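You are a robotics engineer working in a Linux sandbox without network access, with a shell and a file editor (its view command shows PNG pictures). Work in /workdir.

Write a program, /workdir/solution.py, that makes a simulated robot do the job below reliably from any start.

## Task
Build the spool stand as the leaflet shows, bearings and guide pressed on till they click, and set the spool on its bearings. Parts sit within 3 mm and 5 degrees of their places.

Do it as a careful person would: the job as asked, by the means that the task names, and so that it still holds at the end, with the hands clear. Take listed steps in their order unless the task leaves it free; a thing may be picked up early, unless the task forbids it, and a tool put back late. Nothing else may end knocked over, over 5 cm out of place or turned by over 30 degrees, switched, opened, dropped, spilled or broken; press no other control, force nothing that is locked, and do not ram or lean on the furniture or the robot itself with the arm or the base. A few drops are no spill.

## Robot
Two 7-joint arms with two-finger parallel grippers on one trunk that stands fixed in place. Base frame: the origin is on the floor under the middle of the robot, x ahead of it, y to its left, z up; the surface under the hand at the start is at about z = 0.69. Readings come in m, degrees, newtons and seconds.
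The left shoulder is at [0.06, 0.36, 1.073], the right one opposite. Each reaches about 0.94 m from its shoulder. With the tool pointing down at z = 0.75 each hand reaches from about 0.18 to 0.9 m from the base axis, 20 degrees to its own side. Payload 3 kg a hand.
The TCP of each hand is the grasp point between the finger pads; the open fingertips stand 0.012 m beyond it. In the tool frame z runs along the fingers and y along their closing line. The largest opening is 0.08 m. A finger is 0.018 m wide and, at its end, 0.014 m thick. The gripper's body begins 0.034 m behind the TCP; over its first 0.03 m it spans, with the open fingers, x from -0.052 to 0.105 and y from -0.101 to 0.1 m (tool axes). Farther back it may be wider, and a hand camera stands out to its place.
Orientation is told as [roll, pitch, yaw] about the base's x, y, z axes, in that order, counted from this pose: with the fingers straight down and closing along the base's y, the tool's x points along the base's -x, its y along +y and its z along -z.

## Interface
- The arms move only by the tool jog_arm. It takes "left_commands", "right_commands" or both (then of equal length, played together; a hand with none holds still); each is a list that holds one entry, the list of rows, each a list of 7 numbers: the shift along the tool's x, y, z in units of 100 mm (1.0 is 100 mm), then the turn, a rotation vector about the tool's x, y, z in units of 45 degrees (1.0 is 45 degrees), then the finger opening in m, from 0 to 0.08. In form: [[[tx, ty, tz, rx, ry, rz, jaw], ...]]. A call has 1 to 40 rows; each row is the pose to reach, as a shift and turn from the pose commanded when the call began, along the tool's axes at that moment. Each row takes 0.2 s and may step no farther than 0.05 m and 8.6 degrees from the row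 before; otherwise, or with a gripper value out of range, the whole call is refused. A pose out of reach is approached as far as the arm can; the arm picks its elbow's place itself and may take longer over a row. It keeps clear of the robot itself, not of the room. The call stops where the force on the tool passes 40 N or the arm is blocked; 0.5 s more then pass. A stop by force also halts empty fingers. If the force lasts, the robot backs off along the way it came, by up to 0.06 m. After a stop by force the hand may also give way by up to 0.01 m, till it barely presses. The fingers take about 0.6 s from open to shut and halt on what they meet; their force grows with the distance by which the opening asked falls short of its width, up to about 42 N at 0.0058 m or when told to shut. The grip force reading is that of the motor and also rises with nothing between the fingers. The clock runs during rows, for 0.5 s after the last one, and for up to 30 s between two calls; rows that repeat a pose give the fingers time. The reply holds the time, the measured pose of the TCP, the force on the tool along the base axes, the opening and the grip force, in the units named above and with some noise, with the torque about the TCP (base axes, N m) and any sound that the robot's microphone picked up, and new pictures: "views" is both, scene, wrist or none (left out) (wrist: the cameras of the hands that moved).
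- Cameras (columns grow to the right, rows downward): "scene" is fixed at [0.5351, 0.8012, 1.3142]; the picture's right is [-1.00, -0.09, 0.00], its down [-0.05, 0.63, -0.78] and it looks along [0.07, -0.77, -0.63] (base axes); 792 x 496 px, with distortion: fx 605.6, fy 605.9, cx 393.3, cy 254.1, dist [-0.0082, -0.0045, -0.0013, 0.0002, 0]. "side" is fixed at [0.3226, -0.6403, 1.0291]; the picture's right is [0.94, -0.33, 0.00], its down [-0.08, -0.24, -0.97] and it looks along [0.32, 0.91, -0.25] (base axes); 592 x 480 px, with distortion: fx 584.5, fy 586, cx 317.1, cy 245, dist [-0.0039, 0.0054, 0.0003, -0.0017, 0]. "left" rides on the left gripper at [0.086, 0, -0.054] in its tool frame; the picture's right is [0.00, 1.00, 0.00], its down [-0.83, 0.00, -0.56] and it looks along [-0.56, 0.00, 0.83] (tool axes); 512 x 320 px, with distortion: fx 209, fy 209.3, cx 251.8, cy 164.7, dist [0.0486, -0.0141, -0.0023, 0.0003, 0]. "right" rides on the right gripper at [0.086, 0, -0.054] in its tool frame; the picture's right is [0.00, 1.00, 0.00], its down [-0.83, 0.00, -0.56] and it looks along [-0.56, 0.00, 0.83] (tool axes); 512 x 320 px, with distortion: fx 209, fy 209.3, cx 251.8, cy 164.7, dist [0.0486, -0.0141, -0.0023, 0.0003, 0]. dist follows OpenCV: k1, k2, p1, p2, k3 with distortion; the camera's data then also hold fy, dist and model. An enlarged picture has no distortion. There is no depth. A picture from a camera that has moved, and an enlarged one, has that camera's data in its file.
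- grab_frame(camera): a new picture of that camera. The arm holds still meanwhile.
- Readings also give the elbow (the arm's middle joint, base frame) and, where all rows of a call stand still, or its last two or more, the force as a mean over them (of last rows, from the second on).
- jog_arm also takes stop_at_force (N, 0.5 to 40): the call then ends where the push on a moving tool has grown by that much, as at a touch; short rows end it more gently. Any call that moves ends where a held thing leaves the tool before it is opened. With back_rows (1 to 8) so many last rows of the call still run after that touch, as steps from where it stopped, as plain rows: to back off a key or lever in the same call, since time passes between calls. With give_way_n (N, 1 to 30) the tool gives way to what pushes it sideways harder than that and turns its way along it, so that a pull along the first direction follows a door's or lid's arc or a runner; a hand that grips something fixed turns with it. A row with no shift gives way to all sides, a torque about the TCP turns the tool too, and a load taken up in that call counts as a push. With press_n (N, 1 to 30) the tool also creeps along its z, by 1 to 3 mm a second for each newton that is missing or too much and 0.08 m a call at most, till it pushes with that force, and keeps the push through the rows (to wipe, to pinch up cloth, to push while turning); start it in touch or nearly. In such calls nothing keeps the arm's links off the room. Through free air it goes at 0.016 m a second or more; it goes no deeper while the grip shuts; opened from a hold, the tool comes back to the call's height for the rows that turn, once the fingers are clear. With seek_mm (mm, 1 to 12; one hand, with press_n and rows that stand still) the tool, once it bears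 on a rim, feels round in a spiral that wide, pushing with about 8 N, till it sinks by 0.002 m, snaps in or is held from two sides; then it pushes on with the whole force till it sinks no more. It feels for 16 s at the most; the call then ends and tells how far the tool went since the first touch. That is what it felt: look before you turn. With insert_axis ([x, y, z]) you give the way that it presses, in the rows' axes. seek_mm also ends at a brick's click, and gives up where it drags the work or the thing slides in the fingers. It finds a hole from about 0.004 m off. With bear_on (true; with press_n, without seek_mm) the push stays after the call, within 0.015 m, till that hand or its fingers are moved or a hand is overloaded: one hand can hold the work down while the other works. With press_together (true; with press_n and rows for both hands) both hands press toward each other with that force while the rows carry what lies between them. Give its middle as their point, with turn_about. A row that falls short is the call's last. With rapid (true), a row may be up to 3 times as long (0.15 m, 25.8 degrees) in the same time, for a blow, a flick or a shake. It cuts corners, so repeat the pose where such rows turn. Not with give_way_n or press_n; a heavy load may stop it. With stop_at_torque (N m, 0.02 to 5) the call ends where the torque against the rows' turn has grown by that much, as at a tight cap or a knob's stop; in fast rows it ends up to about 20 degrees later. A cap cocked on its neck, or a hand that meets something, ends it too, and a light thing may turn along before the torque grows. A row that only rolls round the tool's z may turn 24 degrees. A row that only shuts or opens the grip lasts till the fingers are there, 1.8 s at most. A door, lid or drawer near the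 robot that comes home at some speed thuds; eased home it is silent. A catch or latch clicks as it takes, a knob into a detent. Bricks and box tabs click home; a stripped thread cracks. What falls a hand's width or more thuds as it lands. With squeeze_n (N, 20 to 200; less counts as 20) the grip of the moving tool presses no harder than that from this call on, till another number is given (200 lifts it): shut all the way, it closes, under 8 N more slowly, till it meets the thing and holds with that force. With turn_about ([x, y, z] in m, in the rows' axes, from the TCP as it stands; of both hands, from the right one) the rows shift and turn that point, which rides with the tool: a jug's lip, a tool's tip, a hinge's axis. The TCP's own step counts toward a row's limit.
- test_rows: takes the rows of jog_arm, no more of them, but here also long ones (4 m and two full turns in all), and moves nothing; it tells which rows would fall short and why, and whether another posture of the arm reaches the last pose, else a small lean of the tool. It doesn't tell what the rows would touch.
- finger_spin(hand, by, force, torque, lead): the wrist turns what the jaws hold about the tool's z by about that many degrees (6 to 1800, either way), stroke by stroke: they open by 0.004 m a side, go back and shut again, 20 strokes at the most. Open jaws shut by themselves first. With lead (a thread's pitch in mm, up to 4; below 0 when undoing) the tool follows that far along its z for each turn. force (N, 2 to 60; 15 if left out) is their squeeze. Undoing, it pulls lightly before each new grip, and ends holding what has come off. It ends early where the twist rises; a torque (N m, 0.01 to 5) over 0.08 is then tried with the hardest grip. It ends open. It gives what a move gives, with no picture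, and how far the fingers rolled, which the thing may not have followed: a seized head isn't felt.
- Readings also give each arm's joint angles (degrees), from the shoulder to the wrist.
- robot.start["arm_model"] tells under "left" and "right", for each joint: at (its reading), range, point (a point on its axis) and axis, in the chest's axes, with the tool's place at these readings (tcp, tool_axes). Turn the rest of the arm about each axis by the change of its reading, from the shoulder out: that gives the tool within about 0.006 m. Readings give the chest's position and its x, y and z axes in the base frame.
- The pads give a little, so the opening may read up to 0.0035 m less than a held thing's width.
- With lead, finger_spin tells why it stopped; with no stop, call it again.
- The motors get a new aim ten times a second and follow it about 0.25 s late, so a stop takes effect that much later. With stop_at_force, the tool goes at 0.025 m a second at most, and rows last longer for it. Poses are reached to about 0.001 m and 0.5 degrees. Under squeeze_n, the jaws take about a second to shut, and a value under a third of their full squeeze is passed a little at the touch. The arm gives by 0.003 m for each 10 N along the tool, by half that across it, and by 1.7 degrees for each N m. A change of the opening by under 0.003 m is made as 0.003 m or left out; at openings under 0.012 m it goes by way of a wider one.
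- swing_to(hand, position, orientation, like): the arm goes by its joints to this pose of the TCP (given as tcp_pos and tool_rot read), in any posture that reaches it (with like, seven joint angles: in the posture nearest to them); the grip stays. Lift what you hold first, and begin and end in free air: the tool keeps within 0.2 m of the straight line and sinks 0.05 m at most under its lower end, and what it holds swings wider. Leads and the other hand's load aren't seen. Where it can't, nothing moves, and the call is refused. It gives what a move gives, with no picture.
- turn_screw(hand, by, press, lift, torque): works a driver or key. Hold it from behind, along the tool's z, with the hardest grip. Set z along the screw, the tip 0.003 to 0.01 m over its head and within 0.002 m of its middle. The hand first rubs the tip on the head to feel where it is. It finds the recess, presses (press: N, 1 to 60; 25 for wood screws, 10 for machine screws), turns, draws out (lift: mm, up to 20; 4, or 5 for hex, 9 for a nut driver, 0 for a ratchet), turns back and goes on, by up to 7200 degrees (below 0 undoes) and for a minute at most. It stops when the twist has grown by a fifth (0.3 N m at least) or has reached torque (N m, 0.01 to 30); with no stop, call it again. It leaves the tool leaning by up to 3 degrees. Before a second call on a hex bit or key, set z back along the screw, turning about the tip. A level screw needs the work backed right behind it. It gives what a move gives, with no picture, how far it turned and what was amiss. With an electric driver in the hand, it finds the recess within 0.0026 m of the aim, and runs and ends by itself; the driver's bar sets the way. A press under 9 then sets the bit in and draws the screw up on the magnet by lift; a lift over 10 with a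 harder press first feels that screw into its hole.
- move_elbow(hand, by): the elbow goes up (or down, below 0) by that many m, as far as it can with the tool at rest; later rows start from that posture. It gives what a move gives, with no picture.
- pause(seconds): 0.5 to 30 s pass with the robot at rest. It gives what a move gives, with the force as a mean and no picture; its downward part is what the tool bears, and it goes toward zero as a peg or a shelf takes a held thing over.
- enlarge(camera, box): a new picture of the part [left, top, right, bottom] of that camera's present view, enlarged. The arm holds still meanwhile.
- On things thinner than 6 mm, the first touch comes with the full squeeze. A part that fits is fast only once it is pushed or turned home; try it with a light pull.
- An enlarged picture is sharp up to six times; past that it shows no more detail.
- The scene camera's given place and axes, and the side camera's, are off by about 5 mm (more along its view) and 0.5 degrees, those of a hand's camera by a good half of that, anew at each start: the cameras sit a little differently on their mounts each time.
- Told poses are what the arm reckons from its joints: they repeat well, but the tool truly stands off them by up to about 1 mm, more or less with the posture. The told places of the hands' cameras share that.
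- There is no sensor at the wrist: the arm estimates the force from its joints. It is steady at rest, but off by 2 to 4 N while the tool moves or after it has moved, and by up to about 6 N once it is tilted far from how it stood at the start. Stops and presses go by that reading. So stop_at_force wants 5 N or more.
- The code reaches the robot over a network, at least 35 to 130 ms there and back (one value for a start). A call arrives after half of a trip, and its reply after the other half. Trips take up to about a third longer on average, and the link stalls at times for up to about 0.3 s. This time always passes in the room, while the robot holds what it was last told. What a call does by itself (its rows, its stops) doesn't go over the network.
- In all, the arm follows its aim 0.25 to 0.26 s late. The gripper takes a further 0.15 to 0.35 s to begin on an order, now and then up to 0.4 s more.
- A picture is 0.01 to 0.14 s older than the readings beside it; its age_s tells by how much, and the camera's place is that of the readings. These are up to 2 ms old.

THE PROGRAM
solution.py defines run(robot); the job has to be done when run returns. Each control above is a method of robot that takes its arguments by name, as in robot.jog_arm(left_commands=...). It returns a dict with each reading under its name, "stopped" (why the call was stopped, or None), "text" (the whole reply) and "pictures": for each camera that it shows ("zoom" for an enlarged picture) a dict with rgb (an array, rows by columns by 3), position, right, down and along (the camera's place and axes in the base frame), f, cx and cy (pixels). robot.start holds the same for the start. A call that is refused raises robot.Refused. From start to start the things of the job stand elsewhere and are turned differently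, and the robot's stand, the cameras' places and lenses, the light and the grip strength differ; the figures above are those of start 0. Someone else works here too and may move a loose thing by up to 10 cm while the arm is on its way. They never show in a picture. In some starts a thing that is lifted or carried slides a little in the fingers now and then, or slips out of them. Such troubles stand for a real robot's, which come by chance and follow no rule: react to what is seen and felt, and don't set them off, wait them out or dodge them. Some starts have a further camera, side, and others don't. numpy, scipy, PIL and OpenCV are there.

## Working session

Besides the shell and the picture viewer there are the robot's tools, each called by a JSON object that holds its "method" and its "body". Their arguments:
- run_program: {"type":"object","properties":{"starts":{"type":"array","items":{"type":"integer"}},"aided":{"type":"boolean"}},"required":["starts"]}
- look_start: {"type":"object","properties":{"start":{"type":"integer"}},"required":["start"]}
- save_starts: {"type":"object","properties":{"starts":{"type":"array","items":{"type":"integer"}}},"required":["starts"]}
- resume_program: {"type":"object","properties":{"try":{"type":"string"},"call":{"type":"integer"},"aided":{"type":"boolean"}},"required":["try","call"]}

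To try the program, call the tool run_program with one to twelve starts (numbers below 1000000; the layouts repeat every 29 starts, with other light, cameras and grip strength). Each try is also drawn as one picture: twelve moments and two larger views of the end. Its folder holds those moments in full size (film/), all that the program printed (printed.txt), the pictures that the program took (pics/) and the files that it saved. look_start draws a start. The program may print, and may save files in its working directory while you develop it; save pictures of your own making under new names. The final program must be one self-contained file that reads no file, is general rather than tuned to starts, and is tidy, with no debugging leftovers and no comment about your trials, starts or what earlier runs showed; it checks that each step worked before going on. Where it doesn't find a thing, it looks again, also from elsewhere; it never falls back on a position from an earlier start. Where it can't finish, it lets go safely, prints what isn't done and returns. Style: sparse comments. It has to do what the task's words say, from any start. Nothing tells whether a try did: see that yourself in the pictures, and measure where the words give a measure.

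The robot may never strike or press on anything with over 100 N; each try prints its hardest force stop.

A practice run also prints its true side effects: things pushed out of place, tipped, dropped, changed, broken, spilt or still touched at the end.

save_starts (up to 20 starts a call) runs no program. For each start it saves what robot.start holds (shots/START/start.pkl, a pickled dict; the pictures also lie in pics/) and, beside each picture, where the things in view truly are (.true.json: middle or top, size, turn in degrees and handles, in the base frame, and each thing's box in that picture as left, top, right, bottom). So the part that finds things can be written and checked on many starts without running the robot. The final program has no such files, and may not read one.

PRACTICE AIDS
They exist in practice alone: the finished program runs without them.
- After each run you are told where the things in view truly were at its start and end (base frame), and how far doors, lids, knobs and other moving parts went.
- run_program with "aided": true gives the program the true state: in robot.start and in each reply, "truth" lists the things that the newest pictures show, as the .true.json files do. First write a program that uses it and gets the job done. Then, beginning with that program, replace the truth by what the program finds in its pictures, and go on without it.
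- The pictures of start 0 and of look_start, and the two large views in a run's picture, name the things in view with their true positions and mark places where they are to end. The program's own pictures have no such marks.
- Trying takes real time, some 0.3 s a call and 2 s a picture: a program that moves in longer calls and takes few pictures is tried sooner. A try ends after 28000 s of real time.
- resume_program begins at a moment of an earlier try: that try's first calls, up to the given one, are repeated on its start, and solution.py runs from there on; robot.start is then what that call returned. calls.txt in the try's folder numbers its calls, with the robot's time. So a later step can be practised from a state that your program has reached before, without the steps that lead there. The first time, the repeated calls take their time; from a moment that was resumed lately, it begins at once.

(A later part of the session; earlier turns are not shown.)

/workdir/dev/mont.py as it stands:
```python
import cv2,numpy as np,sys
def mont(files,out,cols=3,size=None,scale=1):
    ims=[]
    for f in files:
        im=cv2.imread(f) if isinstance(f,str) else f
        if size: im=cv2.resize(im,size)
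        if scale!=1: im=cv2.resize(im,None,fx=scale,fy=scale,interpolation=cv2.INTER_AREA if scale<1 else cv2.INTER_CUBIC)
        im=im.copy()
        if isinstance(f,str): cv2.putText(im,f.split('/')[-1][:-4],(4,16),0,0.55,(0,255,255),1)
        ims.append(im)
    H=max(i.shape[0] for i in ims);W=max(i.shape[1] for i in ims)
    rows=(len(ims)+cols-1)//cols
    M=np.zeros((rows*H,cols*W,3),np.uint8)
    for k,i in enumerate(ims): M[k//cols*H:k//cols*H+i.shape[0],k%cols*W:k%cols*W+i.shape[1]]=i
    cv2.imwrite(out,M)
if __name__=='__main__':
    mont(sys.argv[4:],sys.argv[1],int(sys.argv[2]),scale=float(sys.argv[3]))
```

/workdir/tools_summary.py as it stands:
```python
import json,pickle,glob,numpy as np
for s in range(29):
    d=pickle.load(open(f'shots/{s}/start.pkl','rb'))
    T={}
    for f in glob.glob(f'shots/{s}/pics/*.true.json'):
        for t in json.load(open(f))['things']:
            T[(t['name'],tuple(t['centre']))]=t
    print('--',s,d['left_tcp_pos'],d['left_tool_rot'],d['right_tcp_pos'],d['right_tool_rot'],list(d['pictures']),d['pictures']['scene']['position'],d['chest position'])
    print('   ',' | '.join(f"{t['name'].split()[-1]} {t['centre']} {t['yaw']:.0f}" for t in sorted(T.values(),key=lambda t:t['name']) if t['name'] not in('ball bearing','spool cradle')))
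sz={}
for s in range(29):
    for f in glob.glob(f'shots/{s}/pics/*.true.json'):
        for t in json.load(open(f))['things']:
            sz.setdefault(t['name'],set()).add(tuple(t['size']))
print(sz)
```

View /workdir/start0/pics/000_scene.png

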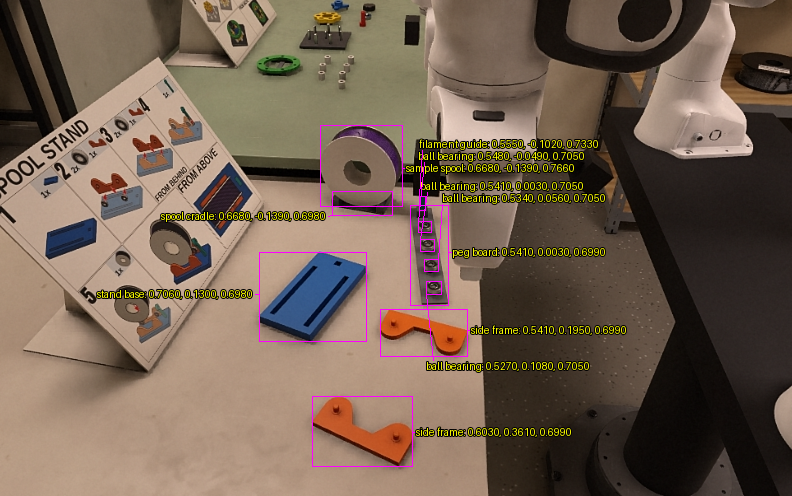

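```bash
cd /workdir; python3 tools_summary.py; ls runs/003_start0 runs/003_start0/pics | head -40; cat dev/cal2.py; cat dev/cal1.py; cat shots/0/pics/*scene*.true.json | head -80
```

```text
-- 0 [0.4995, 0.3591, 0.9964] [0.0, 0.0, -0.1] [0.5421, -0.1598, 0.9402] [0.0, 0.0, 0.0] ['scene', 'right', 'left', 'side'] [0.5351 0.8012 1.3142] [-0.0001, -0.0, 1.0728]
    guide [0.555, -0.102, 0.733] -82 | board [0.541, 0.003, 0.699] -82 | spool [0.668, -0.139, 0.766] -11 | frame [0.541, 0.195, 0.699] -16 | frame [0.603, 0.361, 0.699] 157 | base [0.706, 0.13, 0.698] -111
-- 1 [0.4899, 0.3245, 0.9611] [0.0, 0.0, 0.0] [0.5349, -0.1801, 0.9682] [0.0, 0.0, 0.0] ['scene', 'right', 'left', 'side'] [ 0.8166 -0.4064  1.539 ] [0.0, -0.0001, 1.073]
    guide [0.568, -0.048, 0.733] -86 | board [0.561, 0.058, 0.699] -86 | spool [0.763, -0.164, 0.766] -19 | frame [0.581, 0.32, 0.699] 69 | frame [0.739, 0.278, 0.699] 94 | base [0.752, 0.034, 0.698] 53
-- 2 [0.6256, 0.1332, 1.032] [0.0, 0.0, 0.0] [0.4572, -0.3108, 0.9321] [-0.1, 0.0, 0.2] ['scene', 'right', 'left', 'side'] [ 1.0125 -0.3904  1.496 ] [-0.0001, 0.0, 1.0729]
    guide [0.548, -0.211, 0.733] -97 | board [0.561, -0.106, 0.699] -97 | spool [0.756, -0.287, 0.766] 10 | frame [0.576, 0.258, 0.699] -101 | frame [0.79, 0.088, 0.699] 58 | base [0.767, -0.094, 0.698] 90
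-- 3 [0.5253, 0.2012, 1.0257] [0.0, 0.0, 0.0] [0.5889, -0.2393, 0.9785] [0.0, 0.0, 0.0] ['scene', 'right', 'left', 'side'] [0.1267 0.4784 1.2968] [-0.0, 0.0, 1.073]
    guide [0.6, -0.242, 0.733] -83 | board [0.588, -0.137, 0.699] -83 | spool [0.749, -0.245, 0.766] -7 | frame [0.575, 0.225, 0.699] 25 | frame [0.801, 0.201, 0.699] 97 | base [0.764, -0.048, 0.698] 90
-- 4 [0.5883, 0.3029, 0.9591] [0.0, 0.1, -0.1] [0.6259, -0.1615, 1.0253] [0.0, 0.0, 0.0] ['scene', 'right', 'left', 'side'] [0.6885 0.7901 1.3292] [-0.0, -0.0, 1.073]
    guide [0.61, -0.062, 0.733] -86 | board [0.603, 0.043, 0.699] -86 | spool [0.746, -0.135, 0.766] -8 | frame [0.609, 0.29, 0.699] -84 | frame [0.819, 0.317, 0.699] -95 | base [0.772, 0.064, 0.698] 122
-- 5 [0.543, 0.4346, 0.9778] [0.0, 0.0, 0.0] [0.5321, -0.1752, 0.9591] [0.0, -0.1, 0.0] ['scene', 'right', 'left', 'side'] [ 0.5906 -0.3695  1.5282] [0.0, 0.0001, 1.073]
    guide [0.636, -0.078, 0.733] -83 | board [0.622, 0.027, 0.699] -83 | spool [0.768, -0.08, 0.766] 1 | frame [0.583, 0.298, 0.699] 66 | frame [0.717, 0.348, 0.699] 8 | base [0.816, 0.171, 0.698] 132
-- 6 [0.5149, 0.22, 0.9546] [0.0, 0.0, 0.0] [0.5767, -0.2057, 1.0326] [0.0, 0.0, 0.0] ['scene', 'right', 'left', 'side'] [ 0.4011 -0.6444  1.2974] [0.0001, 0.0, 1.073]
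    guide [0.56, -0.191, 0.733] -89 | board [0.558, -0.085, 0.699] -89 | spool [0.697, -0.184, 0.766] -27 | frame [0.507, 0.163, 0.699] -105 | frame [0.662, 0.179, 0.699] 18 | base [0.711, 0.027, 0.698] -171
-- 7 [0.6117, 0.3214, 0.9455] [0.0, 0.0, -0.1] [0.4956, -0.2414, 1.0296] [0.0, -0.1, 0.0] ['scene', 'right', 'left', 'side'] [ 0.1706 -0.8541  1.4774] [0.0, 0.0, 1.073]
    guide [0.583, -0.145, 0.733] -96 | board [0.594, -0.04, 0.699] -96 | spool [0.733, -0.226, 0.766] -10 | frame [0.639, 0.234, 0.699] -76 | frame [0.777, 0.171, 0.699] -70 | base [0.772, -0.007, 0.698] -68
-- 8 [0.6242, 0.301, 0.9668] [0.0, 0.0, 0.0] [0.5174, -0.2341, 0.9815] [0.0, 0.1, 0.0] ['scene', 'right', 'left', 'side'] [1.1094 0.4819 1.3819] [0.0, 0.0001, 1.0728]
    guide [0.619, -0.155, 0.733] -102 | board [0.641, -0.051, 0.699] -102 | spool [0.807, -0.09, 0.766] -22 | frame [0.627, 0.285, 0.699] 101 | frame [0.766, 0.285, 0.699] 90 | base [0.796, 0.066, 0.698] 139
-- 9 [0.5127, 0.3985, 0.9776] [0.0, 0.0, 0.0] [0.6014, -0.1402, 0.9472] [0.0, 0.0, 0.0] ['scene', 'right', 'left', 'side'] [1.0899 0.293  1.4772] [0.0, 0.0, 1.073]
    guide [0.547, -0.024, 0.733] -85 | board [0.539, 0.082, 0.699] -85 | roller [0.765, -0.489, 0.749] -90 | spool [0.657, -0.064, 0.766] 4 | frame [0.554, 0.362, 0.699] -120 | frame [0.707, 0.27, 0.699] 38 | base [0.689, 0.125, 0.698] -11
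-- 10 [0.5001, 0.2652, 0.9806] [0.0, 0.1, 0.1] [0.5759, -0.165, 0.9796] [0.0, 0.0, 0.0] ['scene', 'right', 'left', 'side'] [0.5438 0.8231 1.3075] [0.0, 0.0, 1.073]
    guide [0.58, -0.116, 0.733] -90 | board [0.58, -0.01, 0.699] -90 | spool [0.779, -0.057, 0.766] -8 | frame [0.591, 0.372, 0.699] 46 | frame [0.672, 0.22, 0.699] 155 | base [0.736, 0.056, 0.698] 10
-- 11 [0.4441, 0.2679, 1.0333] [0.0, 0.0, 0.0] [0.6397, -0.1253, 0.9967] [0.0, 0.0, 0.1] ['scene', 'right', 'left', 'side'] [0.4414 0.7466 1.3205] [0.0001, -0.0, 1.0729]
    guide [0.65, -0.053, 0.733] -82 | leaflet [0.961, 0.057, 0.823] -91 | board [0.635, 0.052, 0.699] -82 | spool [0.769, -0.118, 0.766] -2 | frame [0.637, 0.295, 0.699] -91 | frame [0.744, 0.309, 0.699] -86 | base [0.755, 0.096, 0.698] -87
-- 12 [0.6156, 0.253, 0.9989] [0.0, -0.1, -0.1] [0.6095, -0.2039, 1.0208] [0.0, 0.0, 0.0] ['scene', 'right', 'left', 'side'] [0.2166 0.931  1.4984] [0.0001, -0.0001, 1.0729]
    guide [0.63, -0.2, 0.733] -89 | board [0.628, -0.094, 0.699] -89 | spool [0.748, -0.149, 0.766] 13 | frame [0.642, 0.294, 0.699] -91 | frame [0.8, 0.223, 0.699] 61 | base [0.799, 0.036, 0.698] 87
-- 13 [0.6404, 0.1941, 0.9716] [0.0, 0.0, 0.0] [0.5094, -0.3166, 1.0062] [-0.2, -0.2, 0.1] ['scene', 'right', 'left', 'side'] [ 0.4889 -0.8326  1.7296] [0.0, -0.0001, 1.0729]
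    guide [0.632, -0.242, 0.733] -87 | board [0.626, -0.136, 0.699] -87 | spool [0.775, -0.268, 0.766] -9 | frame [0.601, 0.175, 0.699] -93 | frame [0.748, 0.109, 0.699] -135 | base [0.798, -0.074, 0.698] -147
-- 14 [0.598, 0.1848, 1.0393] [0.0, 0.0, 0.0] [0.5369, -0.3475, 0.9615] [0.0, 0.0, 0.0] ['scene', 'right', 'left', 'side'] [ 1.0813 -0.4996  1.4427] [-0.0, -0.0001, 1.0731]
    guide [0.575, -0.212, 0.733] -95 | board [0.584, -0.106, 0.699] -95 | spool [0.776, -0.228, 0.766] -16 | frame [0.575, 0.138, 0.699] -79 | frame [0.809, 0.136, 0.699] -127 | base [0.743, -0.065, 0.698] -143
-- 15 [0.5144, 0.2241, 1.0247] [0.0, 0.0, 0.0] [0.6166, -0.2737, 0.9941] [0.0, 0.0, -0.1] ['scene', 'right', 'left', 'side'] [0.5496 0.4437 1.5127] [0.0001, -0.0001, 1.0731]
    guide [0.651, -0.23, 0.733] -95 | board [0.661, -0.124, 0.699] -95 | spool [0.815, -0.254, 0.766] -19 | frame [0.641, 0.193, 0.699] -96 | frame [0.728, 0.201, 0.699] -86 | base [0.809, -0.104, 0.698] 159
-- 16 [0.5598, 0.2786, 0.9455] [0.0, 0.0, 0.0] [0.6551, -0.1407, 1.0] [0.0, 0.0, 0.0] ['scene', 'right', 'left', 'side'] [ 0.2572 -0.4893  1.2622] [-0.0, 0.0001, 1.0728]
    guide [0.575, -0.05, 0.733] -97 | board [0.587, 0.056, 0.699] -97 | spool [0.766, -0.084, 0.766] -4 | frame [0.587, 0.303, 0.699] 114 | frame [0.724, 0.253, 0.699] -80 | base [0.731, 0.044, 0.698] 22
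-- 17 [0.6586, 0.1977, 1.0001] [0.0, 0.1, 0.0] [0.4867, -0.1965, 0.9453] [0.0, 0.0, 0.0] ['scene', 'right', 'left', 'side'] [ 1.1465 -0.2858  1.4045] [-0.0001, -0.0001, 1.073]
    guide [0.595, -0.203, 0.733] -98 | board [0.61, -0.098, 0.699] -98 | spool [0.757, -0.187, 0.766] -29 | frame [0.571, 0.193, 0.699] -99 | frame [0.738, 0.217, 0.699] -72 | base [0.758, -0.029, 0.698] -36
-- 18 [0.5215, 0.2935, 1.0175] [0.0, -0.1, -0.1] [0.5618, -0.1201, 0.9683] [0.0, 0.1, 0.0] ['scene', 'right', 'left', 'side'] [0.2949 1.0056 1.5139] [-0.0001, 0.0001, 1.0731]
    guide [0.593, -0.092, 0.733] -93 | board [0.599, 0.014, 0.699] -93 | spool [0.753, -0.048, 0.766] -14 | frame [0.772, 0.248, 0.699] -86 | frame [0.648, 0.3, 0.699] -67 | base [0.739, 0.076, 0.698] -165
-- 19 [0.4799, 0.2711, 1.0347] [0.0, 0.0, 0.0] [0.4788, -0.0773, 0.9583] [-0.1, 0.0, 0.0] ['scene', 'right', 'left', 'side'] [0.4581 0.6305 1.4649] [0.0001, 0.0001, 1.073]
    guide [0.694, -0.043, 0.733] -74 | board [0.665, 0.059, 0.699] -74 | spool [0.819, -0.039, 0.766] 4 | frame [0.618, 0.299, 0.699] -107 | frame [0.707, 0.276, 0.699] 87 | base [0.818, 0.196, 0.698] 107
-- 20 [0.6135, 0.3013, 0.9669] [0.0, 0.0, 0.0] [0.6462, -0.2425, 0.9597] [0.0, 0.0, 0.1] ['scene', 'right', 'left', 'side'] [0.0951 0.5625 1.3388] [0.0, 0.0001, 1.073]
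    guide [0.529, -0.153, 0.733] -87 | board [0.524, -0.047, 0.699] -87 | roller [0.765, -0.539, 0.749] -90 | roller [0.771, -0.591, 0.749] -90 | roller [0.821, -0.587, 0.749] -90 | spool [0.645, -0.133, 0.766] 11 | frame [0.608, 0.337, 0.699] -94 | frame [0.649, 0.198, 0.699] -43 | base [0.698, 0.027, 0.698] 23
-- 21 [0.578, 0.241, 0.9335] [0.0, 0.0, 0.0] [0.5652, -0.1952, 1.0034] [0.0, 0.0, 0.0] ['scene', 'right', 'left', 'side'] [1.0997 0.2326 1.465 ] [-0.0001, -0.0, 1.0731]
    guide [0.52, -0.151, 0.733] -110 | board [0.556, -0.052, 0.699] -110 | spool [0.711, -0.074, 0.766] -12 | frame [0.501, 0.276, 0.699] -94 | frame [0.639, 0.319, 0.699] 87 | base [0.725, 0.087, 0.698] -73
-- 22 [0.5341, 0.1876, 0.9393] [0.0, -0.1, 0.0] [0.5817, -0.2688, 1.0146] [0.0, 0.0, 0.0] ['scene', 'right', 'left', 'side'] [ 0.82   -0.5964  1.3692] [-0.0, -0.0, 1.0727]
    guide [0.648, -0.182, 0.733] -93 | board [0.653, -0.076, 0.699] -93 | spool [0.861, -0.14, 0.766] -1 | frame [0.719, 0.351, 0.699] -83 | frame [0.819, 0.211, 0.699] -16 | base [0.791, 0.024, 0.698] 108
-- 23 [0.4878, 0.2894, 1.0373] [0.0, 0.0, 0.0] [0.649, -0.1866, 0.9597] [0.0, 0.0, 0.0] ['scene', 'right', 'left', 'side'] [ 0.2723 -0.2274  1.5283] [0.0001, -0.0001, 1.0731]
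    guide [0.567, -0.047, 0.733] -89 | board [0.565, 0.059, 0.699] -89 | roller [0.815, -0.539, 0.749] -90 | spool [0.716, -0.013, 0.766] -26 | frame [0.605, 0.353, 0.699] 95 | frame [0.759, 0.288, 0.699] -146 | base [0.759, 0.142, 0.698] 161
-- 24 [0.5404, 0.3237, 0.9642] [0.0, 0.0, -0.1] [0.667, -0.1504, 1.0388] [0.0, 0.0, 0.0] ['scene', 'right', 'left', 'side'] [ 1.036  -0.2294  1.4662] [-0.0002, -0.0, 1.073]
    guide [0.601, -0.039, 0.733] -91 | board [0.604, 0.067, 0.699] -91 | spool [0.795, -0.087, 0.766] 1 | frame [0.648, 0.334, 0.699] 66 | frame [0.778, 0.297, 0.699] 94 | base [0.814, 0.097, 0.698] -104
-- 25 [0.5349, 0.223, 0.9422] [0.0, 0.0, 0.0] [0.6298, -0.2626, 0.9639] [0.0, -0.1, 0.0] ['scene', 'right', 'left', 'side'] [1.2042 0.1834 1.4502] [0.0002, 0.0001, 1.0731]
    guide [0.544, -0.183, 0.733] -91 | board [0.545, -0.077, 0.699] -91 | roller [0.815, -0.589, 0.749] -90 | spool [0.762, -0.17, 0.766] 0 | frame [0.595, 0.349, 0.699] -70 | frame [0.645, 0.085, 0.699] -90 | base [0.782, 0.087, 0.698] 108
-- 26 [0.6054, 0.2747, 1.013] [0.0, 0.0, -0.1] [0.5636, -0.2887, 1.0246] [0.0, 0.1, 0.0] ['scene', 'right', 'left', 'side'] [1.3552 0.3021 1.3412] [0.0001, 0.0001, 1.0731]
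    guide [0.687, -0.192, 0.733] -86 | board [0.68, -0.086, 0.699] -86 | spool [0.819, -0.149, 0.766] 19 | frame [0.681, 0.137, 0.699] -117 | frame [0.767, 0.309, 0.699] 102 | base [0.804, 0.016, 0.698] -100
-- 27 [0.5543, 0.2921, 0.9882] [0.1, 0.1, 0.0] [0.5389, -0.1791, 0.9373] [0.0, 0.0, 0.0] ['scene', 'right', 'left', 'side'] [ 0.5538 -0.4161  1.5334] [0.0, 0.0, 1.0729]
    guide [0.669, -0.196, 0.733] -93 | board [0.675, -0.09, 0.699] -93 | spool [0.84, -0.177, 0.766] 25 | frame [0.684, 0.156, 0.699] -91 | frame [0.706, 0.312, 0.699] -8 | base [0.79, 0.11, 0.698] -79
-- 28 [0.5486, 0.2777, 1.0385] [0.0, 0.0, 0.0] [0.5239, -0.1311, 1.0174] [0.0, 0.0, 0.0] ['scene', 'right', 'left', 'side'] [0.4918 0.7834 1.2717] [-0.0, -0.0, 1.0728]
    guide [0.624, -0.108, 0.733] -83 | board [0.611, -0.003, 0.699] -83 | spool [0.747, -0.061, 0.766] 6 | frame [0.576, 0.281, 0.699] -93 | frame [0.779, 0.284, 0.699] -92 | base [0.795, 0.107, 0.698] 84
{'stand base': {(0.168, 0.086, 0.016)}, 'side frame': {(0.12, 0.05, 0.018)}, 'sample spool': {(0.14, 0.14, 0.046)}, 'ball bearing': {(0.022, 0.022, 0.007)}, 'filament guide': {(0.01, 0.022, 0.078)}, 'spool cradle': {(0.1, 0.06, 0.016)}, 'peg board': {(0.256, 0.04, 0.018)}, 'roller': {(0.016, 0.016, 0.018)}, 'leaflet': {(0.42, 0.193, 0.265)}}
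runs/003_start0:
base.png
base_z.png
board.png
board_z.png
calls.txt
film
film.png
frame.png
frame_z.png
leaf.png
leaf1.png
leaf2.png
leaf3.png
leaf4.png
out.pkl
pics
printed.txt
scene_z.png
side_z.png
side_z2.png
solution.py

runs/003_start0/pics:
000_left.json
000_left.png
000_right.json
000_right.png
000_scene.json
000_scene.png
000_side.json
000_side.png
003_left.json
003_left.png
005_zoom.json
005_zoom.png
006_zoom.json
006_zoom.png
007_zoom.json
007_zoom.png
from cal1 import *
M=pickle.load(open('dev/mounts.pkl','rb'))
def pads(o,d):
    xf,zt,yb0,yb1,zf=np.array(d)/1000
    S=Shape('fingers'); F=[1,0,-1]
    for s in(-1,1):
        S.line((xf,s*(o/2+0.0035),zt),(xf,s*(o/2+0.0085),zt),F,(0,0,-1),S.STEP,0.001)
        S.line((xf,s*(o/2+yb0),0.008),(xf,s*(o/2+yb1),-0.005),F,(0,-s,0),S.STEP,0.0013)
        S.line((-xf,s*(o/2+0.0035),zf),(-xf,s*(o/2+0.0075),zf),F,(1,0,0),S.STEP,0.001)
    return S
V=[]
for run in('006_start6','006_start10'):
    O=pickle.load(open(f'runs/{run}/out.pkl','rb'))
    for h in('left','right'):
        for j in(80,40):
            p=pic(O[f'{h}_fing{j}'],'tcp',M[run,h,'tcp']); p.jaw-=0.0032*(j==0); V.append((run,h,p))
x=np.r_[8.8,10,9.6,9.6,-5.5,np.zeros(12)]
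keys=[(r,h) for r in('006_start6','006_start10') for h in('left','right')]
def setm(x):
    for r,h,p in V: k=keys.index((r,h)); p.mount=shift(*x[5+3*k:8+3*k]/1000)@M[r,h,'tcp']
for reach in(0.003,0.003,0.002,0.001,0.0005,0.0004):
    setm(x); F=[]
    for r,h,p in V:
        S=pads(p.jaw,x[:5]); e=find_edges(p,S,p.hand,reach); P=np.array(S.rows)[:,:3]
        F.append((np.array([np.argmin(np.linalg.norm(P-q,axis=1)) for q in e[0]],int),e))
    def res(x,sp=False):
        setm(x); out=[misfit(p,p.hand,(np.array(pads(p.jaw,x[:5]).rows)[i,:3],*e[1:])) for (r,h,p),(i,e) in zip(V,F)]
        return out if sp else np.concatenate(out+[x[5:]/0.3*0.5])
    x=least_squares(res,x,loss='soft_l1',f_scale=0.5,max_nfev=40,diff_step=None).x
    print(x)
print([np.median(abs(r)).round(2) for r in res(x,True)],[len(r) for r in res(x,True)])
ims=[]
for r,h,p in V[:3]+V[5:]:
    im=p.rgb[:,:,::-1].clip(0,255).astype(np.uint8).copy()
    for u in p.project(put(p.hand,np.array(pads(p.jaw,x[:5]).rows)[:,:3])): cv2.circle(im,tuple(np.round(u).astype(int)),1,(0,255,0),-1)
    ims.append(im)
from mont import mont
mont(ims,'pics/a.png',3)
import sys,pickle
exec(open('src/a_geom.py').read()+open('src/b_vision.py').read())
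np.set_printoptions(precision=2,suppress=True,linewidth=170)
def told(p): return pose(Rotation.from_matrix(np.stack([p['right'],p['down'],p['along']],1)).as_matrix(),p['position'])
def pic(p,mode,mount=CAMERA):
    hand=told(p)@inv(CAMERA); h=p['cam']
    if mode=='tcp': hand[:3,3]=p['read'][h+'_tcp_pos']
    return Picture(p,hand,mount,(1.08,1,0.92),p['read'][h+'_gripper_width'])
def ba(pics,at,sig):
    x=np.zeros(10+3*len(pics)); h0=[p.hand.copy() for p in pics]
    def setx(x):
        for i,p in enumerate(pics): p.mount=twist(np.r_[x[:3],0,0,0])@CAMERA@twist(np.r_[0,0,0,x[3:6]]); p.hand=shift(*x[10+3*i:13+3*i])@h0[i]
        return at@twist(np.r_[x[6:9],0,0,x[9]])
    for reach in(0.007,0.005,0.003,0.001,0.0006):
        A=setx(x); F=[find_edges(p,BASE,A,reach) for p in pics]
        def res(x):
            A=setx(x); return np.concatenate([misfit(p,A,e) for p,e in zip(pics,F)]+[x[10:]/sig*0.5,x[:3]/0.003*.5,x[3:6]/0.005*.5,[(x[8])/0.0003*0.5]])
        x=least_squares(res,x,loss='soft_l1',f_scale=0.5,x_scale=1e-3,max_nfev=15).x
    A=setx(x)
    return x,A,np.median(abs(res(x)))
if __name__=='__main__':
  M={}
  for run in('006_start6','006_start10'):
    O=pickle.load(open(f'runs/{run}/out.pkl','rb')); t=[t for t in O['T'] if 'base' in t['name']][0]
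    at=flat(*t['centre'][:2],0.706,t['yaw'])
    for h in('left','right'):
        for mode in('cam','tcp'):
            pics=[pic(O[f'{h}_base{i}'],mode) for i in range(6)]
            x,A,m=ba(pics,at,0.0005)
            print(run,h,mode,'mount',x[:3]*1000,np.degrees(x[3:6]),'base',A[:3,3]*1000,round(bearing_of(A[:3,0]),2),'med',m.round(2),'view rms',(x[10:].reshape(-1,3)*1000).std(0))
            M[run,h,mode]=pics[0].mount
  pickle.dump(M,open('dev/mounts.pkl','wb'))
{"time_s": 0.0, "things": [{"name": "stand base", "centre": [0.706, 0.13, 0.698], "size": [0.168, 0.086, 0.016], "yaw": -111.0, "tilt": 0, "foot_top_z": [0.69, 0.706], "box": [259, 252, 366, 341]}, {"name": "side frame", "centre": [0.541, 0.195, 0.699], "size": [0.12, 0.05, 0.018], "yaw": -16.0, "tilt": 0, "foot_top_z": [0.69, 0.707], "box": [380, 309, 467, 356]}, {"name": "side frame", "centre": [0.603, 0.361, 0.699], "size": [0.12, 0.05, 0.018], "yaw": 157.0, "tilt": 0, "foot_top_z": [0.69, 0.707], "box": [312, 396, 412, 466]}, {"name": "sample spool", "centre": [0.668, -0.139, 0.766], "size": [0.14, 0.14, 0.046], "yaw": -11.0, "tilt": 90, "foot_top_z": [0.696, 0.836], "box": [320, 125, 402, 206]}, {"name": "ball bearing", "centre": [0.527, 0.108, 0.705], "size": [0.022, 0.022, 0.007], "yaw": -82.0, "tilt": 0, "foot_top_z": [0.702, 0.709], "box": [426, 281, 441, 294]}, {"name": "ball bearing", "centre": [0.534, 0.056, 0.705], "size": [0.022, 0.022, 0.007], "yaw": -82.0, "tilt": 0, "foot_top_z": [0.702, 0.709], "box": [424, 259, 438, 271]}, {"name": "ball bearing", "centre": [0.541, 0.003, 0.705], "size": [0.022, 0.022, 0.007], "yaw": -82.0, "tilt": 0, "foot_top_z": [0.702, 0.709], "box": [420, 239, 434, 251]}, {"name": "ball bearing", "centre": [0.548, -0.049, 0.705], "size": [0.022, 0.022, 0.007], "yaw":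 -82.0, "tilt": 0, "foot_top_z": [0.702, 0.709], "box": [418, 221, 431, 232]}, {"name": "filament guide", "centre": [0.555, -0.102, 0.733], "size": [0.01, 0.022, 0.078], "yaw": -82.0, "tilt": 0, "foot_top_z": [0.694, 0.772], "box": [419, 196, 425, 210]}, {"name": "spool cradle", "centre": [0.668, -0.139, 0.698], "size": [0.1, 0.06, 0.016], "yaw": -11.0, "tilt": 0, "foot_top_z": [0.69, 0.706], "box": [332, 191, 392, 215]}, {"name": "peg board", "centre": [0.541, 0.003, 0.699], "size": [0.256, 0.04, 0.018], "yaw": -82.0, "tilt": 0, "foot_top_z": [0.69, 0.708], "box": [410, 205, 448, 305]}]}
```

View /workdir/runs/003_start0/leaf1.png

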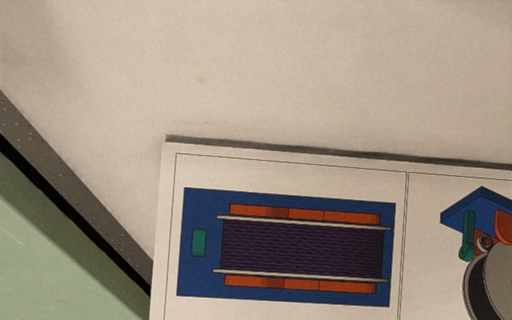

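```bash
cd /workdir; python3 dev/mont.py pics/a.png 2 1 runs/003_start0/leaf1.png runs/003_start0/leaf2.png runs/003_start0/leaf3.png runs/003_start0/leaf4.png; python3 -c "
import pickle
s=pickle.load(open('shots/0/start.pkl','rb'))
print(s.keys()); print(s['arm_model'])
print(s['text'][:3000])
"
```

```text
dict_keys(['stopped', 'text', 'time', 'left_tcp_pos', 'left_tool_rot', 'left_ft_force', 'left_moment', 'left_gripper_width', 'left_gripper_force', 'left_joint angles', 'left_elbow', 'right_tcp_pos', 'right_tool_rot', 'right_ft_force', 'right_moment', 'right_gripper_width', 'right_gripper_force', 'right_joint angles', 'right_elbow', 'chest position', 'chest axes', 'pictures', 'arm_model'])
{'left': {'at': [-1.72, -12.67, 1.81, 144.72, 0.56, 47.97, -0.41], 'range': [[-164.0, 164.0], [-99.0, 99.0], [-164.0, 164.0], [6.0, 174.0], [-164.0, 164.0], [-33.0, 179.0], [-209.0, 119.0]], 'point': [[0.06, 0.36, 0.0], [0.06, 0.36, 0.0], [-0.0093, 0.3579, 0.3083], [0.0712, 0.3577, 0.3264], [0.4116, 0.3588, 0.1304], [0.4116, 0.3588, 0.1304], [0.4995, 0.3593, 0.0234]], 'axis': [[0.0, 0.0, -1.0], [-0.0301, 0.9995, 0.0], [0.2192, 0.0066, -0.9756], [0.0008, 1.0, 0.0069], [-0.7425, -0.0041, 0.6699], [-0.0058, 1.0, -0.0004], [0.0005, 0.0004, 1.0]], 'slides': [False, False, False, False, False, False, False], 'tcp': [0.4995, 0.3593, -0.0766], 'tool_axes': [[-1.0, 0.0013, 0.0005], [0.0013, 1.0, -0.0004], [-0.0005, -0.0004, -1.0]]}, 'right': {'at': [17.73, 6.25, 4.82, 131.91, -0.78, 41.91, 23.13], 'range': [[-164.0, 164.0], [-99.0, 99.0], [-164.0, 164.0], [6.0, 174.0], [-164.0, 164.0], [-33.0, 179.0], [-209.0, 119.0]], 'point': [[0.06, -0.36, 0.0], [0.06, -0.36, 0.0], [0.0928, -0.3495, 0.3141], [0.1685, -0.318, 0.3052], [0.4611, -0.1943, 0.0743], [0.4611, -0.1943, 0.0743], [0.542, -0.1598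, -0.0328]], 'axis': [[0.0, 0.0, 1.0], [-0.3046, 0.9525, 0.0], [0.1037, 0.0331, 0.9941], [-0.3831, 0.9236, 0.0092], [0.6139, 0.262, -0.7447], [-0.3925, 0.9198, 0.0001], [-0.0006, -0.0002, -1.0]], 'slides': [False, False, False, False, False, False, False], 'tcp': [0.542, -0.1598, -0.1328], 'tool_axes': [[-1.0, 0.0003, 0.0006], [0.0003, 1.0, -0.0002], [-0.0006, -0.0002, -1.0]]}}
time: 0.0
left_tcp_pos: [0.4995, 0.3591, 0.9964]
left_tool_rot: [0.0, 0.0, -0.1]
left_ft_force: [0.0, 0.0, 0.0]
left_moment: [0.0, 0.0, 0.0]
left_gripper_width: 0.08
left_gripper_force: 0.1
left_joint angles: [-1.7, -12.7, 1.8, 144.7, 0.6, 48.0, -0.4]
left_elbow: [0.071, 0.3581, 1.399]
right_tcp_pos: [0.5421, -0.1598, 0.9402]
right_tool_rot: [0.0, 0.0, 0.0]
right_ft_force: [0.0, 0.0, 0.0]
right_moment: [0.0, 0.0, 0.0]
right_gripper_width: 0.08
right_gripper_force: 0.0
right_joint angles: [17.7, 6.2, 4.8, 131.9, -0.8, 41.9, 23.1]
right_elbow: [0.1678, -0.3182, 1.378]
chest position: [-0.0001, -0.0, 1.0728]
chest axes: [[1.0, 0.0, 0.0], [0.0, 1.0, 0.0], [0.0, 0.0, 1.0]]
```

View /workdir/pics/a.png

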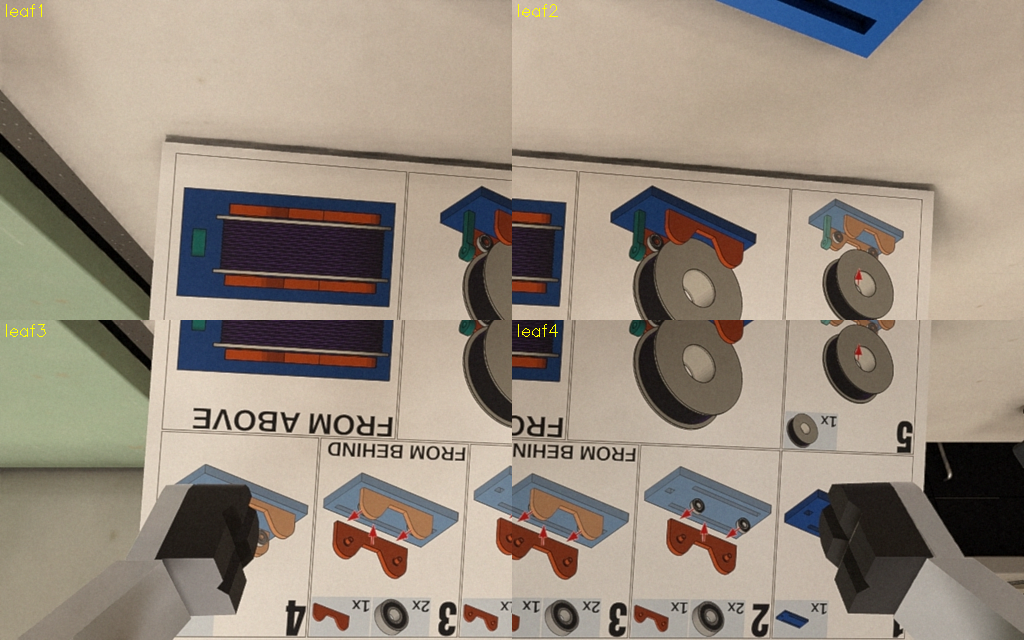

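```bash
cd /workdir; ls runs/004_start0 runs/005_start0 | tr '\n' ' '; python3 dev/mont.py pics/a.png 3 1 $(ls runs/004_start0/*.png | grep -v film | head -12)
```

```text
runs/004_start0: base0.png base1.png base2.png base3.png base4.png base5.png base6.png base7.png base_full.png base_raw.png basez2.png basez4.png bear0.png bear1.png bear2.png board0.png board1.png board2.png calls.txt film film.png fing0.png fing22.png fing40.png fing80.png fingz.png frame0.png frame1.png frame2.png frame3.png frame4.png frame5.png frame6.png framez1.png framez2.png framez4.png framez6.png out.pkl pics printed.txt solution.py  runs/005_start0: basefeet.png calls.txt drag1.png drag2.png film film.png hand0.png hand1.png hand2.png handz0.png handz1.png handz2.png out.pkl pics printed.txt slotend.png socket.png solution.py 
```

View /workdir/pics/a.png

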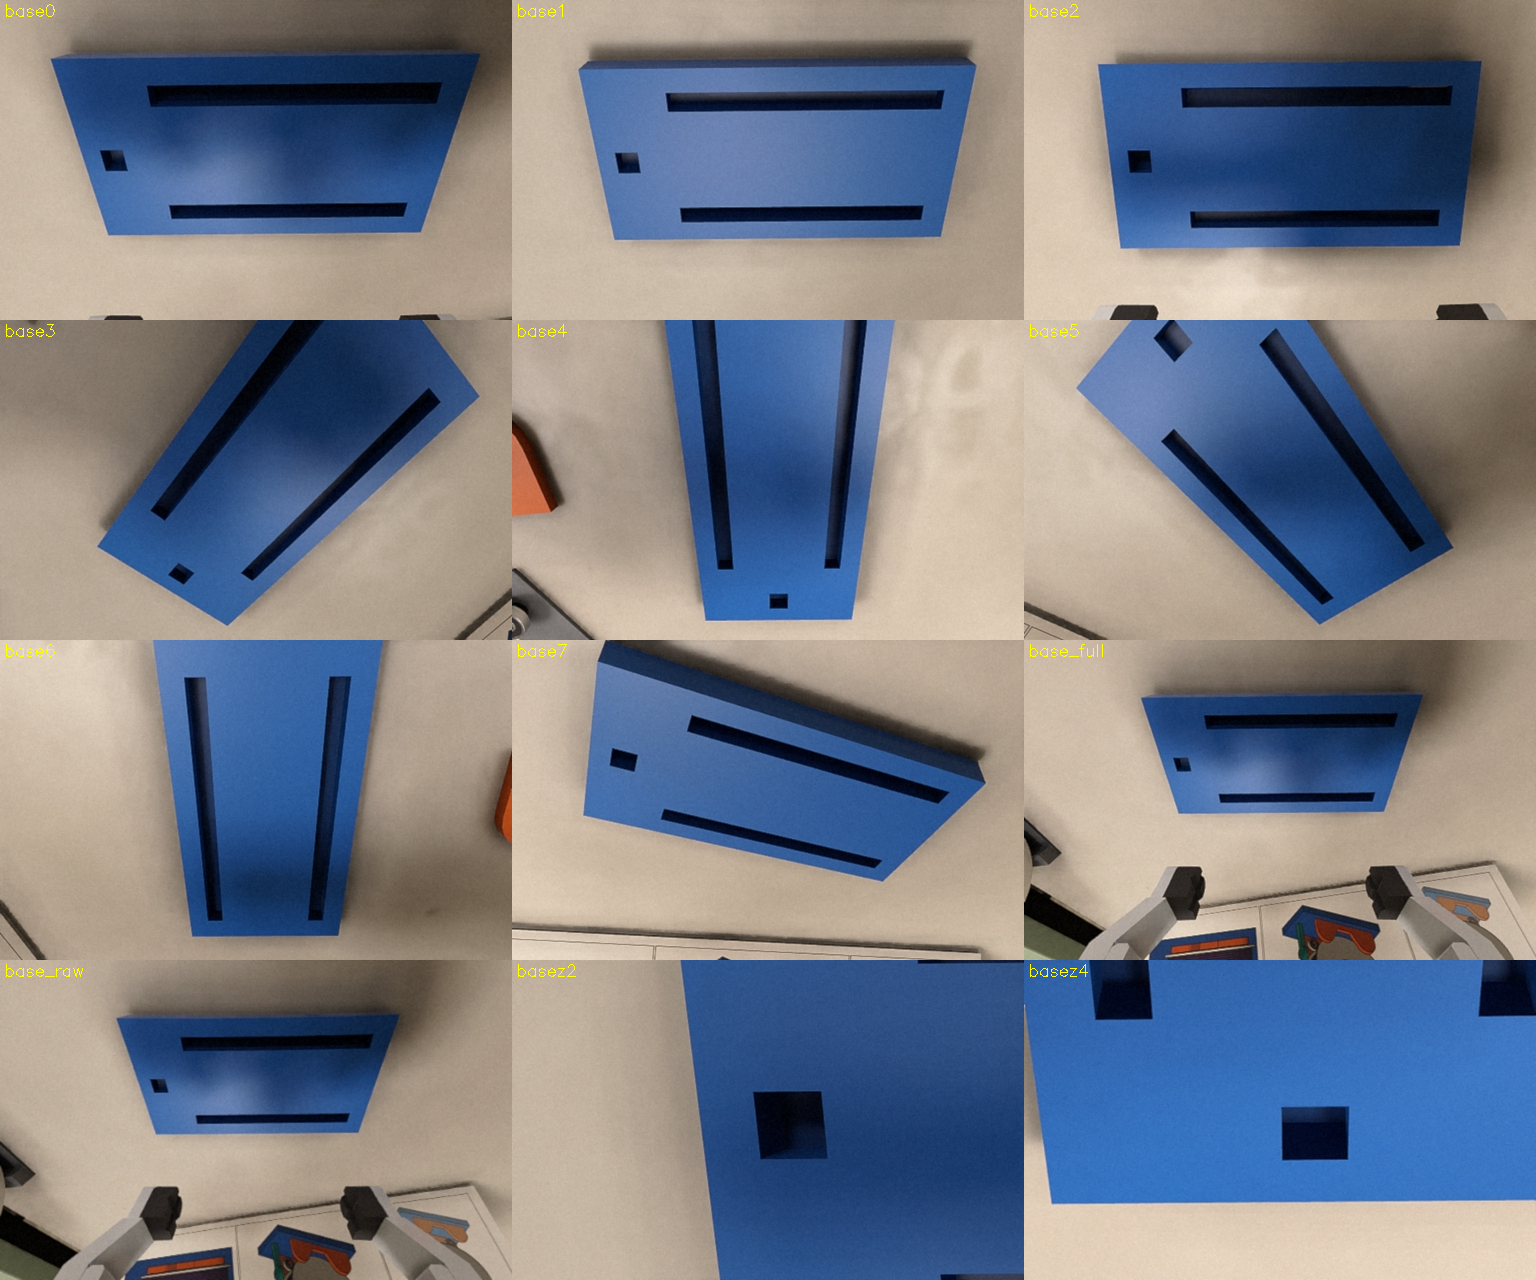

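```bash
cd /workdir; cd runs/004_start0; python3 ../../dev/mont.py ../../pics/a.png 3 0.8 bear0.png bear1.png bear2.png board0.png board2.png fing22.png frame1.png framez2.png fingz.png
```

```text
(no output)
```

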